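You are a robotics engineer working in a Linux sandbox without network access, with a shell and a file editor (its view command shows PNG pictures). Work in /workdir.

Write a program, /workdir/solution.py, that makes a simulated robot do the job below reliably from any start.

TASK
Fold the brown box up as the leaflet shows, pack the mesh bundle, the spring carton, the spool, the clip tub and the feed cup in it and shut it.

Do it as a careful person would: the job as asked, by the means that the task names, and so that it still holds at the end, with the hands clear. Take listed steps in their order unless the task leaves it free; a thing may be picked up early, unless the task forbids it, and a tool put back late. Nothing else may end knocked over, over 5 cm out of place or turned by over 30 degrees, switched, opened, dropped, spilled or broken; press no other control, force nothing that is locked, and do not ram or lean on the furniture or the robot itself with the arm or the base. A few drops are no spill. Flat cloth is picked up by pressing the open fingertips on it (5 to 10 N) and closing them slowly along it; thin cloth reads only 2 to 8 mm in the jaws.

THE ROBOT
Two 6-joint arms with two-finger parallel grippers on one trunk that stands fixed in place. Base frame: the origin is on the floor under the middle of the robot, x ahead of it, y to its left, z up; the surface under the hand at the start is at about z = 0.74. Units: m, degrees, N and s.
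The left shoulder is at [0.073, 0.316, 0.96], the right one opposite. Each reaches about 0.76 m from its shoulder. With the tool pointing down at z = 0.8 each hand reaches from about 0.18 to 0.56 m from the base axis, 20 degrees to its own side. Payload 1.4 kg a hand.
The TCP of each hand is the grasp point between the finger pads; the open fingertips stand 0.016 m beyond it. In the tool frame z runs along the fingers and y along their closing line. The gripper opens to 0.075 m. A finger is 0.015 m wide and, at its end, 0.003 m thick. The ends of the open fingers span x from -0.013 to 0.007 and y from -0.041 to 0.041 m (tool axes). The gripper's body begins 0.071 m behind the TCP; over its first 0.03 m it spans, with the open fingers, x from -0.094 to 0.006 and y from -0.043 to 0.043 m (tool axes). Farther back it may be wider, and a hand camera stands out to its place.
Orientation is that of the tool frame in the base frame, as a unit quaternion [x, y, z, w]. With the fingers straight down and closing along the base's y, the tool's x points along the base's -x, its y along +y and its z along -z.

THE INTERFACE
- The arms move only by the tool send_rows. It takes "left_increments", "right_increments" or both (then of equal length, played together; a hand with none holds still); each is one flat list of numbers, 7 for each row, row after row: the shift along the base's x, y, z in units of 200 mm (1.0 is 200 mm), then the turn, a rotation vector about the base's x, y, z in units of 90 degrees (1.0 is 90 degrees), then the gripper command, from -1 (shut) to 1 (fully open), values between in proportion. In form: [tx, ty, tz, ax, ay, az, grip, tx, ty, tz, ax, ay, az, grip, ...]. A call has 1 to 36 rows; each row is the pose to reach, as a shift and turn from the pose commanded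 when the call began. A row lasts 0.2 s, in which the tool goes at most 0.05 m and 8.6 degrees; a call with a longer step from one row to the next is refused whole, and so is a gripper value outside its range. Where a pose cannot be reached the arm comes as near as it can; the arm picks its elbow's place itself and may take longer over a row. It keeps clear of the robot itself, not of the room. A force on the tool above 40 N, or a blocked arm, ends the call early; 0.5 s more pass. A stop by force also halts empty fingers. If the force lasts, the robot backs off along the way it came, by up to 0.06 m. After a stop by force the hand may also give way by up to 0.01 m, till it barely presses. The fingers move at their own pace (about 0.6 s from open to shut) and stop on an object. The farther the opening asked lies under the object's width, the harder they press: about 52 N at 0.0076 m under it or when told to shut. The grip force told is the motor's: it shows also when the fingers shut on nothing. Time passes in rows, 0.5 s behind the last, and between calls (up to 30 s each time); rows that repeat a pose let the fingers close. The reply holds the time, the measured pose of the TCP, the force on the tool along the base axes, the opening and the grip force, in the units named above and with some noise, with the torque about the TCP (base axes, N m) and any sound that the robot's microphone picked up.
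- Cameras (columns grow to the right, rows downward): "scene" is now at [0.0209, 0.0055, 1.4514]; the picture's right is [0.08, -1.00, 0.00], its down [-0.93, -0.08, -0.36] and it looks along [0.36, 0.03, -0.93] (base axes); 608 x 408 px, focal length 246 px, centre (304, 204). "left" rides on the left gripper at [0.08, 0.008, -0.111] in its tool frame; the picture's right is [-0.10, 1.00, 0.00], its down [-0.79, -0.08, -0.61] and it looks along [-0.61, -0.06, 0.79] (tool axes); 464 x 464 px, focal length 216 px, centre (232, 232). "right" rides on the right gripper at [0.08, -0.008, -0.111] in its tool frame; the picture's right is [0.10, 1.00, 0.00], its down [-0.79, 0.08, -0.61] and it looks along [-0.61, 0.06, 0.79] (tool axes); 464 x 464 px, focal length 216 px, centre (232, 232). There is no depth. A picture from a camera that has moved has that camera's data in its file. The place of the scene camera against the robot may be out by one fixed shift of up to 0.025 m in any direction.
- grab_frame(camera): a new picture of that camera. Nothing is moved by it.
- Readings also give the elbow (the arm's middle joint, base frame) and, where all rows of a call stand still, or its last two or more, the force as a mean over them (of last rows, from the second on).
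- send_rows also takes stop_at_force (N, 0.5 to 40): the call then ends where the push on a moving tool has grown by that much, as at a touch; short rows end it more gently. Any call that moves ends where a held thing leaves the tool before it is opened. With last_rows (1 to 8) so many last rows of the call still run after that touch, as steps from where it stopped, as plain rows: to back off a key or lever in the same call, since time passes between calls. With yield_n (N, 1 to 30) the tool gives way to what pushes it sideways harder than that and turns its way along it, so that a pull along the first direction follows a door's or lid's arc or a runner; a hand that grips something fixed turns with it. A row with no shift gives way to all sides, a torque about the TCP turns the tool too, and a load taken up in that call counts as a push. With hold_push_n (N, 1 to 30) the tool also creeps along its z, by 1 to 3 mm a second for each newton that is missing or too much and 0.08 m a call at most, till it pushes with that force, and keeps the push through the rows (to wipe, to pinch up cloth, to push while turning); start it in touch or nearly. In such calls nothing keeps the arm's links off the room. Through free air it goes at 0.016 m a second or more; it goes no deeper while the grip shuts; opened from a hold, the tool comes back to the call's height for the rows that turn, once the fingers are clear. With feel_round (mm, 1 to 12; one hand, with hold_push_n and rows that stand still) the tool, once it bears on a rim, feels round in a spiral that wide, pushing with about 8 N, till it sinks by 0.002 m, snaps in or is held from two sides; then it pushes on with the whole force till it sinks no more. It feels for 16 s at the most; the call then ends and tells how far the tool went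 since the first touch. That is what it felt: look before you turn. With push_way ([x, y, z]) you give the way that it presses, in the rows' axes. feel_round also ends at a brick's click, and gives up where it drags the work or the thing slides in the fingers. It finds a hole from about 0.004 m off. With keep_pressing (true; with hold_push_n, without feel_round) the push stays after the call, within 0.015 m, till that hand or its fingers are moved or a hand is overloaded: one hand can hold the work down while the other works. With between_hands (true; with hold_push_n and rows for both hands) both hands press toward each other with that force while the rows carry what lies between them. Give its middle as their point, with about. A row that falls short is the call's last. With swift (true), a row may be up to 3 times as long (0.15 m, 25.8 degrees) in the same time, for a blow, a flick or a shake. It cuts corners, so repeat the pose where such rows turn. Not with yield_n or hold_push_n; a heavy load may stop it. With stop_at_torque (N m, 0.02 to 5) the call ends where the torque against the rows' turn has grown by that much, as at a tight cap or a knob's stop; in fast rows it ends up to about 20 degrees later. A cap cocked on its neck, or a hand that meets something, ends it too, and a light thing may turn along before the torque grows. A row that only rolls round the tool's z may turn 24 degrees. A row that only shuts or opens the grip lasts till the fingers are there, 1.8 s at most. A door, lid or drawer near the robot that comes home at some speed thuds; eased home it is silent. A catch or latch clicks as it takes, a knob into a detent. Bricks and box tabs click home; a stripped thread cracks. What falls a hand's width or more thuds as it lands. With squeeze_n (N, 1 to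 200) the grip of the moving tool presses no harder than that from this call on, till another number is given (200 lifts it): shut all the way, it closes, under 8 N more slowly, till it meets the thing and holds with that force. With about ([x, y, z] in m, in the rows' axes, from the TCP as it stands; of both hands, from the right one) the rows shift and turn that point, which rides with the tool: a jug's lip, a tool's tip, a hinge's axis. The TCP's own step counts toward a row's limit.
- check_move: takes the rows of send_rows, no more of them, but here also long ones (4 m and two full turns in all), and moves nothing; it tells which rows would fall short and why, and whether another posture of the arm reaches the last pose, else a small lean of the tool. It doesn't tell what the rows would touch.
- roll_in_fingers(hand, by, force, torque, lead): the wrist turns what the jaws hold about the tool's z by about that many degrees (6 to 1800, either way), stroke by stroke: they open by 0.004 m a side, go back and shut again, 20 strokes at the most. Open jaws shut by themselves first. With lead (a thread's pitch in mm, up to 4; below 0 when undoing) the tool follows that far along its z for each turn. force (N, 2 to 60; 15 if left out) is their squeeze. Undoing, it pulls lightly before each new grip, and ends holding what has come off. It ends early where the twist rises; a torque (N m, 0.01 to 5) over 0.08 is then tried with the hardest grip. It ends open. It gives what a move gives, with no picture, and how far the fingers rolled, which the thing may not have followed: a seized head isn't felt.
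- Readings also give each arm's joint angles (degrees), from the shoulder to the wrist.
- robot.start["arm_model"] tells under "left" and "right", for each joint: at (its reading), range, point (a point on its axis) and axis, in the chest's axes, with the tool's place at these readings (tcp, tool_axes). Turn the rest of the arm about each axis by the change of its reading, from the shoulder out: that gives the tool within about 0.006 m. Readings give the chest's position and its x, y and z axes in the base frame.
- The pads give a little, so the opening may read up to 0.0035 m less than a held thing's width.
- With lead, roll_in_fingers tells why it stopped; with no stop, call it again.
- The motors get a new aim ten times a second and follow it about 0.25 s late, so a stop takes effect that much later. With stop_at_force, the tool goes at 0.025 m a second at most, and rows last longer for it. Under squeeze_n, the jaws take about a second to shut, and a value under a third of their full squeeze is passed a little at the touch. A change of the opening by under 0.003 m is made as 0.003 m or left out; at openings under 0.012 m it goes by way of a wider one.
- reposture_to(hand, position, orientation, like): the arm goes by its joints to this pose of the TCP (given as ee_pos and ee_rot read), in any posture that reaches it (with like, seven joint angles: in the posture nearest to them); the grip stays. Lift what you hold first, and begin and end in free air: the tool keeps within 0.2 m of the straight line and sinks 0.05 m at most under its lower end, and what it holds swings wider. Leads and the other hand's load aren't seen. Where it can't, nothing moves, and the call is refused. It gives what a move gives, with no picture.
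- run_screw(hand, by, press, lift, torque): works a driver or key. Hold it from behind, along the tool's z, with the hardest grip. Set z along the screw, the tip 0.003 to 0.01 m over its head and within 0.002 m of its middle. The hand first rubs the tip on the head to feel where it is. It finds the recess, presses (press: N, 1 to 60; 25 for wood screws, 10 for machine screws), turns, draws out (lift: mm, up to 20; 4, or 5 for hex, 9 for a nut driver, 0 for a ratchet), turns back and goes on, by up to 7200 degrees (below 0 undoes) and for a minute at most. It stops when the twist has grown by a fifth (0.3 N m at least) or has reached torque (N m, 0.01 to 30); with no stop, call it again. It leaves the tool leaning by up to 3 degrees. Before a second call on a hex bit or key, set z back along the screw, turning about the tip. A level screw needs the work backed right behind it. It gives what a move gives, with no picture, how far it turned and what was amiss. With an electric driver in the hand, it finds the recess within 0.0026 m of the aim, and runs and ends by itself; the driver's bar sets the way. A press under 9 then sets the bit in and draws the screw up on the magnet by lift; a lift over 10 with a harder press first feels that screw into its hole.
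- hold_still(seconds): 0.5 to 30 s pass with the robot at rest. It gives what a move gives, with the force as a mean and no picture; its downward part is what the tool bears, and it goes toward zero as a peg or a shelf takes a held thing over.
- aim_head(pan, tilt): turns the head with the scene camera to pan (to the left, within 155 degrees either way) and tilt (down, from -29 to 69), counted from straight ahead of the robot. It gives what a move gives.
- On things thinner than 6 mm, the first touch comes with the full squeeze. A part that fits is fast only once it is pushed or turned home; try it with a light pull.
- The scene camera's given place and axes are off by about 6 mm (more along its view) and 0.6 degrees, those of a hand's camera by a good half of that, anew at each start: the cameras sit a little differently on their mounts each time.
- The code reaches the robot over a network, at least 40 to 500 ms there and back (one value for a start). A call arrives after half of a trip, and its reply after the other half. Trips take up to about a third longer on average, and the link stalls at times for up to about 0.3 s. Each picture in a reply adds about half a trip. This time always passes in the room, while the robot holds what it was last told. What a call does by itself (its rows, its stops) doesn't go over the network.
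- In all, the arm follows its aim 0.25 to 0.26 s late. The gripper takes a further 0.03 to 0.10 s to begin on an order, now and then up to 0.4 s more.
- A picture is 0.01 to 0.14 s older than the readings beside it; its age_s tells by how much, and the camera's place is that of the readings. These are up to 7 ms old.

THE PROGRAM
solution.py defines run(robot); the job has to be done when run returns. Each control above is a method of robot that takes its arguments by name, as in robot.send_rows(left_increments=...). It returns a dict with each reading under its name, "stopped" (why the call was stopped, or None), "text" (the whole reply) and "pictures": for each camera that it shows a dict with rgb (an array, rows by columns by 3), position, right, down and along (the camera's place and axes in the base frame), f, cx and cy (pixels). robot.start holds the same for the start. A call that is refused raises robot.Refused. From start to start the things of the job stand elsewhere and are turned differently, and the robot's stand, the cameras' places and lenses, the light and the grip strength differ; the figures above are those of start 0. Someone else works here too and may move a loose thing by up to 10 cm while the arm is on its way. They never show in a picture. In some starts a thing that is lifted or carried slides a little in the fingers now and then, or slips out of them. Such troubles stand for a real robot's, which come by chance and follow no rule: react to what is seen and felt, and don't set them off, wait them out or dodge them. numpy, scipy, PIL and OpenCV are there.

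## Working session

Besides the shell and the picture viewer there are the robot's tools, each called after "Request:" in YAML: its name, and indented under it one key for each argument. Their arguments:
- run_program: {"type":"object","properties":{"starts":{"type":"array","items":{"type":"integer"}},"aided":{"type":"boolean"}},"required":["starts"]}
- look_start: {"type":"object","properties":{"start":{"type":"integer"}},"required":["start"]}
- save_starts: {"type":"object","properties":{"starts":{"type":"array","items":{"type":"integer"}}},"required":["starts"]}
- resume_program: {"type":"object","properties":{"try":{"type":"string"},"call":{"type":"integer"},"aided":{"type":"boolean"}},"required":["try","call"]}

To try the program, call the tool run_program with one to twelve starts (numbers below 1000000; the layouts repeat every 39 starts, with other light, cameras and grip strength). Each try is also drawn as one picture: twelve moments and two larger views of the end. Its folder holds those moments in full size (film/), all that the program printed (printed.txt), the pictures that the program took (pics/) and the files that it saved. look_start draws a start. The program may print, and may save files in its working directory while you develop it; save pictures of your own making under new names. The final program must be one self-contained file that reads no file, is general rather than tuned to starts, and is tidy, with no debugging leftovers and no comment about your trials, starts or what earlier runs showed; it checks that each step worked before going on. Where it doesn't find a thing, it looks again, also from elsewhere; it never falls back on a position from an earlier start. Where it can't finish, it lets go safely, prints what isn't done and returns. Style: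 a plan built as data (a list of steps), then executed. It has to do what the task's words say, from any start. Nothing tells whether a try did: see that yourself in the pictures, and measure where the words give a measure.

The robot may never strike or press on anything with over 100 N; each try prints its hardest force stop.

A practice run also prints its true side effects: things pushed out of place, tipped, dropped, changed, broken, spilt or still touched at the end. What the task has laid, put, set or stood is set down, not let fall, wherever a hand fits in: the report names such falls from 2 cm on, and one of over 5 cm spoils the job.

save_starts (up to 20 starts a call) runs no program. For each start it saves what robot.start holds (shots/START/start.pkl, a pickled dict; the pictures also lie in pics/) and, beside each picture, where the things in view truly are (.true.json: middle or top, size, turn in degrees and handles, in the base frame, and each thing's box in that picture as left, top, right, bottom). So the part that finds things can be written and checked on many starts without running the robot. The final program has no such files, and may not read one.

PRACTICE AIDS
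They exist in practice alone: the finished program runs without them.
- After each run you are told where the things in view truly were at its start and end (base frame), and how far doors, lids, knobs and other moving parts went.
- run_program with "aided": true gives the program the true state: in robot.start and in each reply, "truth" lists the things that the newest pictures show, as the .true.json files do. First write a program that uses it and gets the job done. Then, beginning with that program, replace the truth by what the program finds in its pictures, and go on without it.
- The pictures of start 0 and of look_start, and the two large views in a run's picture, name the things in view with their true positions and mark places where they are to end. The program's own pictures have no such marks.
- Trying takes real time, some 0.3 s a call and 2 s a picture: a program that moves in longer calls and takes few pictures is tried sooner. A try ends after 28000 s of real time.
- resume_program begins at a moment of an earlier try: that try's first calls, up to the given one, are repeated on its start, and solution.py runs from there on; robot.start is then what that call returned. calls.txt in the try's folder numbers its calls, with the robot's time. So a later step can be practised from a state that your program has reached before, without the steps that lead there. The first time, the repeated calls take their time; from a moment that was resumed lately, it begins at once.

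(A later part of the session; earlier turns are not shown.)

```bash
        path = [self.behind(wall, np.interp(wall, [first, 90], [rig.angle('lid'), 4]), 0.14, np.interp(wall, [40, 90], [-60, -50]))
                for wall in np.linspace(max(2, first), 90, 10)]
        rig.travel(self.hand, shifted(path[0], 0.04 * self.out), headroom(rig), 0.0)
        rig.go(self.hand, path[0], step=0.012)
        return path[1:]

    def stand(self):
        path = self.push_up() + [self.behind(90, 10, 0.14, -48)]
        self.rig.go(self.hand, *path, step=0.02, rest=2)
        self.rig.go(self.hand, *path[-2:0:-1], shifted(path[1], 0.05 * self.out), step=0.02)

    def shut(self):
        """Pin the front wall, bring the lid over, tuck its flap in and press it home."""
        rig, h, other = self.rig, self.hand, OTHER[self.hand]

        def finger(y, z):
            return tool_at(apply(rig.box(), [0, y, z]), leaning(rig, -1, 38))
        rig.travel(other, finger(-0.083, 0.075), 0.1, 0.0)
        observe(rig, other)
        rig.go(other, finger(-0.0825, 0.054), step=0.012)
        rig.settle(other)
        rig.go(other, *[finger(-0.0825, 0.046)] * 2, push=[np.zeros(3), -16 * Z], step=0.004)
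        if apply(rig.tool(other), TIP)[2] < TABLE + 0.034:
            raise Failed('the finger missed the front wall')
        path = self.push_up() + [self.behind(90, lid, np.interp(lid, [0, 45, 76], [0.14, 0.135, 0.115]), np.interp(lid, [0, 76], [-50, -40]))
                                 for lid in np.linspace(10, 70, 10)]
        rig.force_along(h, path, 0.0, TIP, most=4)
        rig.go(other, rig.goal[other], finger(-0.09, 0.058), step=0.01)
        rig.go(h, self.behind(90, 78, 0.115, -40), push=-3 * Z, step=0.005)
        rig.go(other, finger(-0.068, 0.056), step=0.004)
        rig.go(h, self.behind(90, 83, 0.115, -40), push=-4 * Z, step=0.005)
        rig.go(other, finger(-0.11, 0.07), step=0.01)
        for force in (4, 10):
            rig.go(h, self.behind(90, 90, 0.115, -40), push=-force * Z, step=0.005)
        sunk = apply(rig.tool(h), TIP)[2] < TABLE + 0.051
        rig.go(h, rig.goal[h], shifted(rig.goal[h], 0.02 * Z), step=0.006)
        rig.go(h, *(path[-6::-3] if not sunk else [shifted(rig.goal[h], 0.06 * Z)]))
        rig.expect({'back wall': 90, 'lid': 91} if sunk else {'back wall': 45, 'lid': 40})


def raise_back(rig):
    """Crease the back wall and leave it and the lid half raised."""
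    lid = Lid(rig)
    hold_base(rig, -0.03, 25, 18)
    for act in (Lid.lift, Lid.lift, Lid.stand):
        if rig.angle('back wall') + 0.8 * rig.angle('lid') < (25 if act is Lid.stand else 4):
            act(lid)
            rig.expect({'back wall': 38 if act is Lid.stand else 10})
            park(rig, lid.hand)
            rig.doubt([HINGE['lid']], 0.1)
            observe(rig, 'scene', ('back wall', 0, 60))
    withdraw(rig, OTHER[lid.hand])
    if rig.angle('back wall') < 25:
        raise Failed('the back wall stays down')


def shut_lid(rig):
    park(rig, *HANDS)
    Lid(rig).shut()
    park(rig, *HANDS)
    observe(rig, 'scene', ('back wall', 20, 92), ('lid', 0, 95))
    if min(rig.angle('back wall'), rig.angle('lid')) < 86:
        raise Failed('the lid is not down')
EOF
cat > src/70_plan.py <<'EOF'


# ---------------------------------------------------------------- the plan

PLAN = [
    ('find the blank', find_blank),
    *[('calibrate the %s hand' % h, calibrate, h) for h in HANDS],
    ('find the things', find_things),
    *[('get the %s out of the way' % name, put_aside, name) for name in THINGS],
    ('square the blank', slide_box, work_place),
    ('start the inner wall\'s crease', break_inner_crease),
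    *[('fold the %s side up' % h, fold_panel, h + ' side', 83, 58, 132, 153) for h in HANDS],
    ('square the blank', slide_box, work_place),
    ('turn the front ears in', fold_ears, 'front', 77, 160, 0.008),
    ('crease the inner wall', crease_inner_wall),
    *[('straighten the %s side' % h, straighten_side, h + ' side') for h in HANDS],
    ('raise the front wall', raise_front),
    ('roll the inner wall over and lock its tabs', lock_front),
    ('square the box', slide_box, work_place),
    ('turn the back ears in', fold_ears, 'back', 85, 165, 0.026),
    *[('fold the %s' % name, fold_panel, name, 83, 38, 165, 165) for name in ('left lid wing', 'right lid wing', 'lid flap')],
    ('bring the box between the hands', slide_box, packing_place),
    ('raise the back wall', raise_back),
    *[('pack the %s' % name, pack, name) for name in BERTHS],
    ('shut the lid', shut_lid)]
TRIES = 4


def let_go(rig):
    """Free both hands from whatever they touch and take them out of the way."""
    for h in sorted(HANDS, key=lambda h: rig.push[h].any()):
        if rig.goal[h][2, 3] < TABLE + 0.2:
            opening = min(0.075, rig.width(h) + 0.025) if rig.reply[h + '_grasp_force'] > 3 and rig.width(h) > 0.0015 else rig.width(h)
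            rig.go(h, rig.goal[h], grip=opening, squeeze_n=200, rest=2, loose=True)
            rig.go(h, shifted(rig.goal[h], 0.06 * Z), step=0.015, loose=True)
    park(rig, *HANDS)


def execute(rig, plan):
    for k, (text, action, *arguments) in enumerate(plan):
        for attempt in range(TRIES):
            try:
                if attempt:
                    let_go(rig)
                    if rig.places:
                        observe(rig, 'scene')
                action(rig, *arguments)
                break
            except (Failed, rig.robot.Refused) as trouble:
                print('%s: %s' % (text, trouble))
        else:
            let_go(rig)
            print('Not done: ' + '; '.join(step[0] for step in plan[k:]))
            return


def run(robot):
    execute(Rig(robot), PLAN)
EOF
python3 - <<'EOF'
s=open('/workdir/src/20_see.py').read()
s=s.replace("    cell, size, camera, best = 0.004, 95, rig.camera(shot), (0, None)","    cell, size, camera, best = 0.004, 95, rig.camera(shot), (0, rig.state[BOX].copy())")
open('/workdir/src/20_see.py','w').write(s)
EOF
cat > src/dev.py <<'EOF'


import pickle, sys, os, time, glob, traceback
np.set_printoptions(precision=1, suppress=True, linewidth=200)
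TRACE = False; RESCUE = True; DUMP = True
_LOG = open('log.txt', 'w')
def log(*a):
    __import__('builtins').print(*a, file=_LOG, flush=True)
def print(*a):
    log('  PRINT', *a)
def short(k): return ''.join(w[0] for w in k.split()).upper() if k != 'lid flap' else 'FL'
class Counted:
    def __init__(s, robot, n=0): s._r = robot; s.n = n; s.truth = {}; s.start = robot.start; s.Refused = robot.Refused; s.t = 0; s.pics = 0
    def __getattr__(s, k):
        f = getattr(s._r, k)
        def g(**kw):
            s.n += 1; s.pics += k == 'grab_frame'
            r = f(**kw); s.t = r.get('time_s', s.t)
            if 'truth' in r: s.truth = {t['name'].replace('brown box ', ''): t for t in r['truth']}
            extra = [l for l in r['text'].split('\n') if not l.startswith(('left_', 'right_', 'chest', 'head', 'time_s', 'stops so far', 'left joints allow', 'you aimed', 'right joints allow'))]
            if extra and k != 'grab_frame': log('   !', s.n, k, str(extra)[:170], '|', str(r.get('stopped'))[:40])
            return r
        return g
def save(rig, tag):
    pickle.dump(({k: v for k, v in rig.__dict__.items() if k not in ('arm', 'robot', 'tracker')}, {h: a.__dict__ for h, a in rig.arm.items()}, rig.robot.n), open(f'cp_{tag}.pkl', 'wb'))
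def revive(d, arms):
    rig = Rig.__new__(Rig); rig.__dict__.update(d); rig.arm = {}
    for h in HANDS: rig.arm[h] = Arm.__new__(Arm); rig.arm[h].__dict__.update(arms[h])
    return rig
def load(robot, run, tag):
    d, arms, n = pickle.load(open(sorted(glob.glob(f'/workdir/runs/{run}*/cp_{tag}.pkl'))[-1], 'rb'))
    rig = revive(d, arms); rig.robot = Counted(robot, n)
    return rig
def true_state(T):
    a, b = [], []
    for k in ('front wall', 'back wall', 'left side', 'right side'):
        if k in T: a.append(PANELS[k].crease[:2]); b.append(T[k]['pivot'][:2])
    P = None
    if 'brown box' in T:
        a.append([0, 0]); b.append(T['brown box']['centre'][:2]); a = np.array(a) @ [1, 1j]; b = np.array(b) @ [1, 1j]
        yaw = np.angle(((b - b.mean()) * np.conj(a - a.mean())).sum() + 0.01 * np.exp(1j * np.radians(T['brown box']['yaw'])))
        c = b.mean() - a.mean() * np.exp(1j * yaw); P = np.array([c.real, c.imag, yaw])
    return P, {k: t['now'] for k, t in T.items() if 'now' in t}
_fit = fit_box
def fit_box(rig, shot, loose=(), start=None):
    if DUMP:
        pic = shot.picture; pickle.dump(({k: v for k, v in rig.__dict__.items() if k not in ('arm', 'robot', 'tracker', 'reply')}, {h: a.__dict__ for h, a in rig.arm.items()},
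                     shot.name, pic, loose, start, rig.robot.truth), open(f'ob_{rig.robot.n:04d}.pkl', 'wb'))
    ok = _fit(rig, shot, loose, start); P, ang = true_state(rig.robot.truth); names = [n for n, _, _ in loose]
    off = '' if P is None else ' '.join(f'{v:.0f}' for v in np.r_[(rig.state[BOX] - P)[:2] * 1000]) + f' {(np.degrees(rig.state[32] - P[2]) + 180) % 360 - 180:.1f}'
    rig.told = getattr(rig, 'told', {})
    show = [k for k in HINGE if k in names or k in ang and (abs(ang[k] - rig.angle(k)) > 3.5 or abs(ang[k] - rig.told.get(k, 0)) > 2.5)]
    rig.told.update({k: ang[k] for k in show if k in ang})
    log(f'  {rig.robot.n} {shot.name[0]}', '' if ok else 'NOFIT', *rig.quality, f'({rig.state[30]*1000:.0f} {rig.state[31]*1000:.0f} {np.degrees(rig.state[32]):.0f})', f'e[{off}]',
        *[f'{short(k)}={rig.angle(k):.0f}' + (f'/{ang[k]:.0f}' if k in ang else '') for k in show])
    if RESCUE:
        for k in ang:
            if abs(ang[k] - rig.angle(k)) > 6: rig.expect({k: ang[k]})
    return ok
_look = Rig.look
def look(rig, name):
    pic = rig.robot.grab_frame(camera=name)['pictures'][name]; shot = Shot(rig, name, pic); shot.picture = pic
    return shot
Rig.look = look
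_find = find_thing
def find_thing(rig, shot, thing, centre, reach, floor=0.0):
    p, q = _find(rig, shot, thing, centre, reach, floor)
    if reach > 0.04:
        t = rig.robot.truth.get(thing.name)
        log(f'  {rig.robot.n} {shot.name[0]} {thing.name[:6]} q{q:.2f}', np.round(p[:2] * 1000).astype(int), '' if t is None else f"e{np.round((p[:2] - t['centre'][:2]) * 1000).astype(int)}" + ('' if thing.round else f" {(np.degrees(p[2]) - t['yaw'] + 90) % 180 - 90:.0f}") + (f" tilt {t['tilt']}" if t.get('tilt') else ''))
    return p, q
_send = Rig.send
def send(rig, aims, grips, **kw):
    try: _send(rig, aims, grips, **kw)
    finally:
        if TRACE:
            for h in aims: trace(rig, h)
Rig.send = send
def trace(rig, h, tag=''):
    g = rig.width(h); T = inv(rig.box()) @ rig.tool(h); _, ang = true_state(rig.robot.truth)
    a, b = (apply(T, TIP + [0, s * g / 2, 0]) * 1000 for s in (1, -1)); rig.told = getattr(rig, 'told', {})
    new = {k: v for k, v in ang.items() if abs(v - rig.told.get(k, 0)) > 1.5}; rig.told.update(new)
    log('   ', rig.robot.n, tag, h[0], a, *([b] if g > .001 else []), 'g', round(g * 1000, 1), round(rig.reply[h + '_grasp_force']), 'roll', round(np.degrees(np.arcsin(T[2, 1]))), 'F', np.round(rig.box()[:3, :3].T @ rig.force(h)).astype(int), *[f'{short(k)}={v:.0f}' for k, v in new.items()])
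def dev_run(robot, first=0, last=99, run=None):
    rig = load(robot, run, first) if run else Rig(Counted(robot))
    def wrap(k, text, action):
        def f(rig, *a):
            if getattr(rig, 'at_step', -1) != k or k == first and not hasattr(f, 'x'):
                f.x = 1; rig.at_step = k; save(rig, k); log(f'#{k} {text} @{rig.robot.n} t{rig.robot.t:.0f}')
            action(rig, *a)
        return f
    try: execute(rig, [(t, wrap(k, t, act), *a) for k, (t, act, *a) in enumerate(PLAN) if first <= k <= last])
    except Exception: log(traceback.format_exc()[-900:])
    save(rig, last + 1); log(f'#end @{rig.robot.n} t{rig.robot.t:.0f} pics {rig.robot.pics}')
EOF
cat > e.py <<'EOF'
def run(robot): dev_run(robot, 0, 9)
EOF
./mk.sh e.py; python3 -m pyflakes solution.py 2>&1 | head; cat > /tmp/b.py <<'EOF'
exec(open('/workdir/off.py').read())
import json
for k,p in enumerate(PLAN): __import__('builtins').print(k,p[0],end='; ')
print=__import__('builtins').print; print()
for s in range(0,39):
    st=pickle.load(open(f'/workdir/shots/{s}/start.pkl','rb')); t={}
    for c in ('scene','left','right'): t.update({x['name']:x for x in json.load(open(f'/workdir/shots/{s}/pics/000_{c}.true.json'))['things']})
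    class R: start=st
    rig=Rig(R); b=t['brown box']; true=np.r_[b['centre'][:2],np.radians(b['yaw'])]; rig.state[BOX]=true; rig.edge=max(.15,round((true[0]-0.19)/.05)*.05)
    rig.leaflet=np.array([true[0]+.2,true[1]-.3,true[1]+.12]) if np.cos(true[2])<0 else np.array([true[0]+.2,true[1]-.12,true[1]+.3])
    rig.places={n:np.r_[t[n]['centre'][:2],np.radians(t[n]['yaw'])] for n in THINGS if n in t}; out=[]
    for n,p in rig.places.items():
        if not is_ready(rig,n):
            g=best_grasp(rig,hand_at(p),THINGS[n],p); out.append(n[:2]+n[3]+(f'({g[0]:.0f},{g[1]})' if g[1] or g[0]<3 else ''))
    print(s,*out,end=' | ')
EOF
python3 /tmp/b.py
```

```text
python3.13: No module named pyflakes
0 find the blank; 1 calibrate the left hand; 2 calibrate the right hand; 3 find the things; 4 get the mesh bundle out of the way; 5 get the spring carton out of the way; 6 get the spool out of the way; 7 get the clip tub out of the way; 8 get the feed cup out of the way; 9 square the blank; 10 start the inner wall's crease; 11 fold the left side up; 12 fold the right side up; 13 square the blank; 14 turn the front ears in; 15 crease the inner wall; 16 straighten the left side; 17 straighten the right side; 18 raise the front wall; 19 roll the inner wall over and lock its tabs; 20 square the box; 21 turn the back ears in; 22 fold the left lid wing; 23 fold the right lid wing; 24 fold the lid flap; 25 bring the box between the hands; 26 raise the back wall; 27 pack the spring carton; 28 pack the mesh bundle; 29 pack the clip tub; 30 pack the feed cup; 31 pack the spool; 32 shut the lid; 
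0 spi spo fed | 1 spi clp(8,-12) fed | 2 meh spi spo clp(3,-12) fed | 3 meh spi(5,12) clp | 4 meh clp fed | 5 meh spo fed(10,12) | 6 meh(10,12) spi | 7 meh spi spo(5,-12) clp(9,44) fed | 8 meh(9,-12) spi(10,-24) spo clp | 9 meh spi fed | 10 spi clp(10,44) fed(10,35) | 11 meh spo clp fed | 12 meh clp fed(5,-24) | 13 clp fed | 14 meh(10,35) spi(10,12) spo(-34,51) fed | 15 spi | 16 meh spi spo(10,35) clp | 17 spi clp(2,24) fed | 18 spi spo(9,-12) fed | 19 spo clp fed | 20 spi spo(-14,51) clp(9,-12) fed | 21 meh spi(10,12) clp fed | 22 meh(10,12) spo clp fed | 23 spi spo(10,24) clp fed | 24 meh spi spo clp | 25 spi fed | 26 meh spi spo clp | 27 spi spo clp fed | 28 meh spo | 29 meh(10,35) spi spo(7,-12) fed | 30 spi clp fed | 31 spi(10,12) spo(-14,51) clp fed | 32 spi spo clp | 33 meh spi clp | 34 meh spi spo(10,51) clp(10,35) fed | 35 meh clp fed(10,35) | 36 meh(10,35) spo clp | 37 spi(10,24) | 38 spi spo clp | 
```

```bash
cd /workdir && wc -l src/* && cat e.py mk.sh l.sh
```

```text
  209 src/00_head.py
   66 src/05_box.py
  231 src/10_rig.py
  226 src/20_see.py
   93 src/25_things.py
  157 src/30_moves.py
  200 src/35_handle.py
  203 src/40_fold.py
   37 src/45_ears.py
  155 src/50_front.py
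   92 src/60_lid.py
   58 src/70_plan.py
   94 src/dev.py
 1821 total
def run(robot): dev_run(robot, 0, 9)
#!/bin/bash
cd /workdir; cat src/[0-9]*.py src/dev.py $1 > solution.py; python3 -m py_compile solution.py
#!/bin/bash
cd /workdir; for d in $(ls -d runs/${1:-$(ls runs | tail -1 | cut -c1-3)}*); do echo "== $d"; cat $d/log.txt | sed -E 's/(\[[^]]*\]) \1 g 0.0 [0-9.]+/\1/; s/ +/ /g; s/\[ /[/g; s/; the commanded pose is now the measured one//; s/\| stopped.*//' | sed -E 's/roll //' | cut -c1-200; done; date +%H:%M
```

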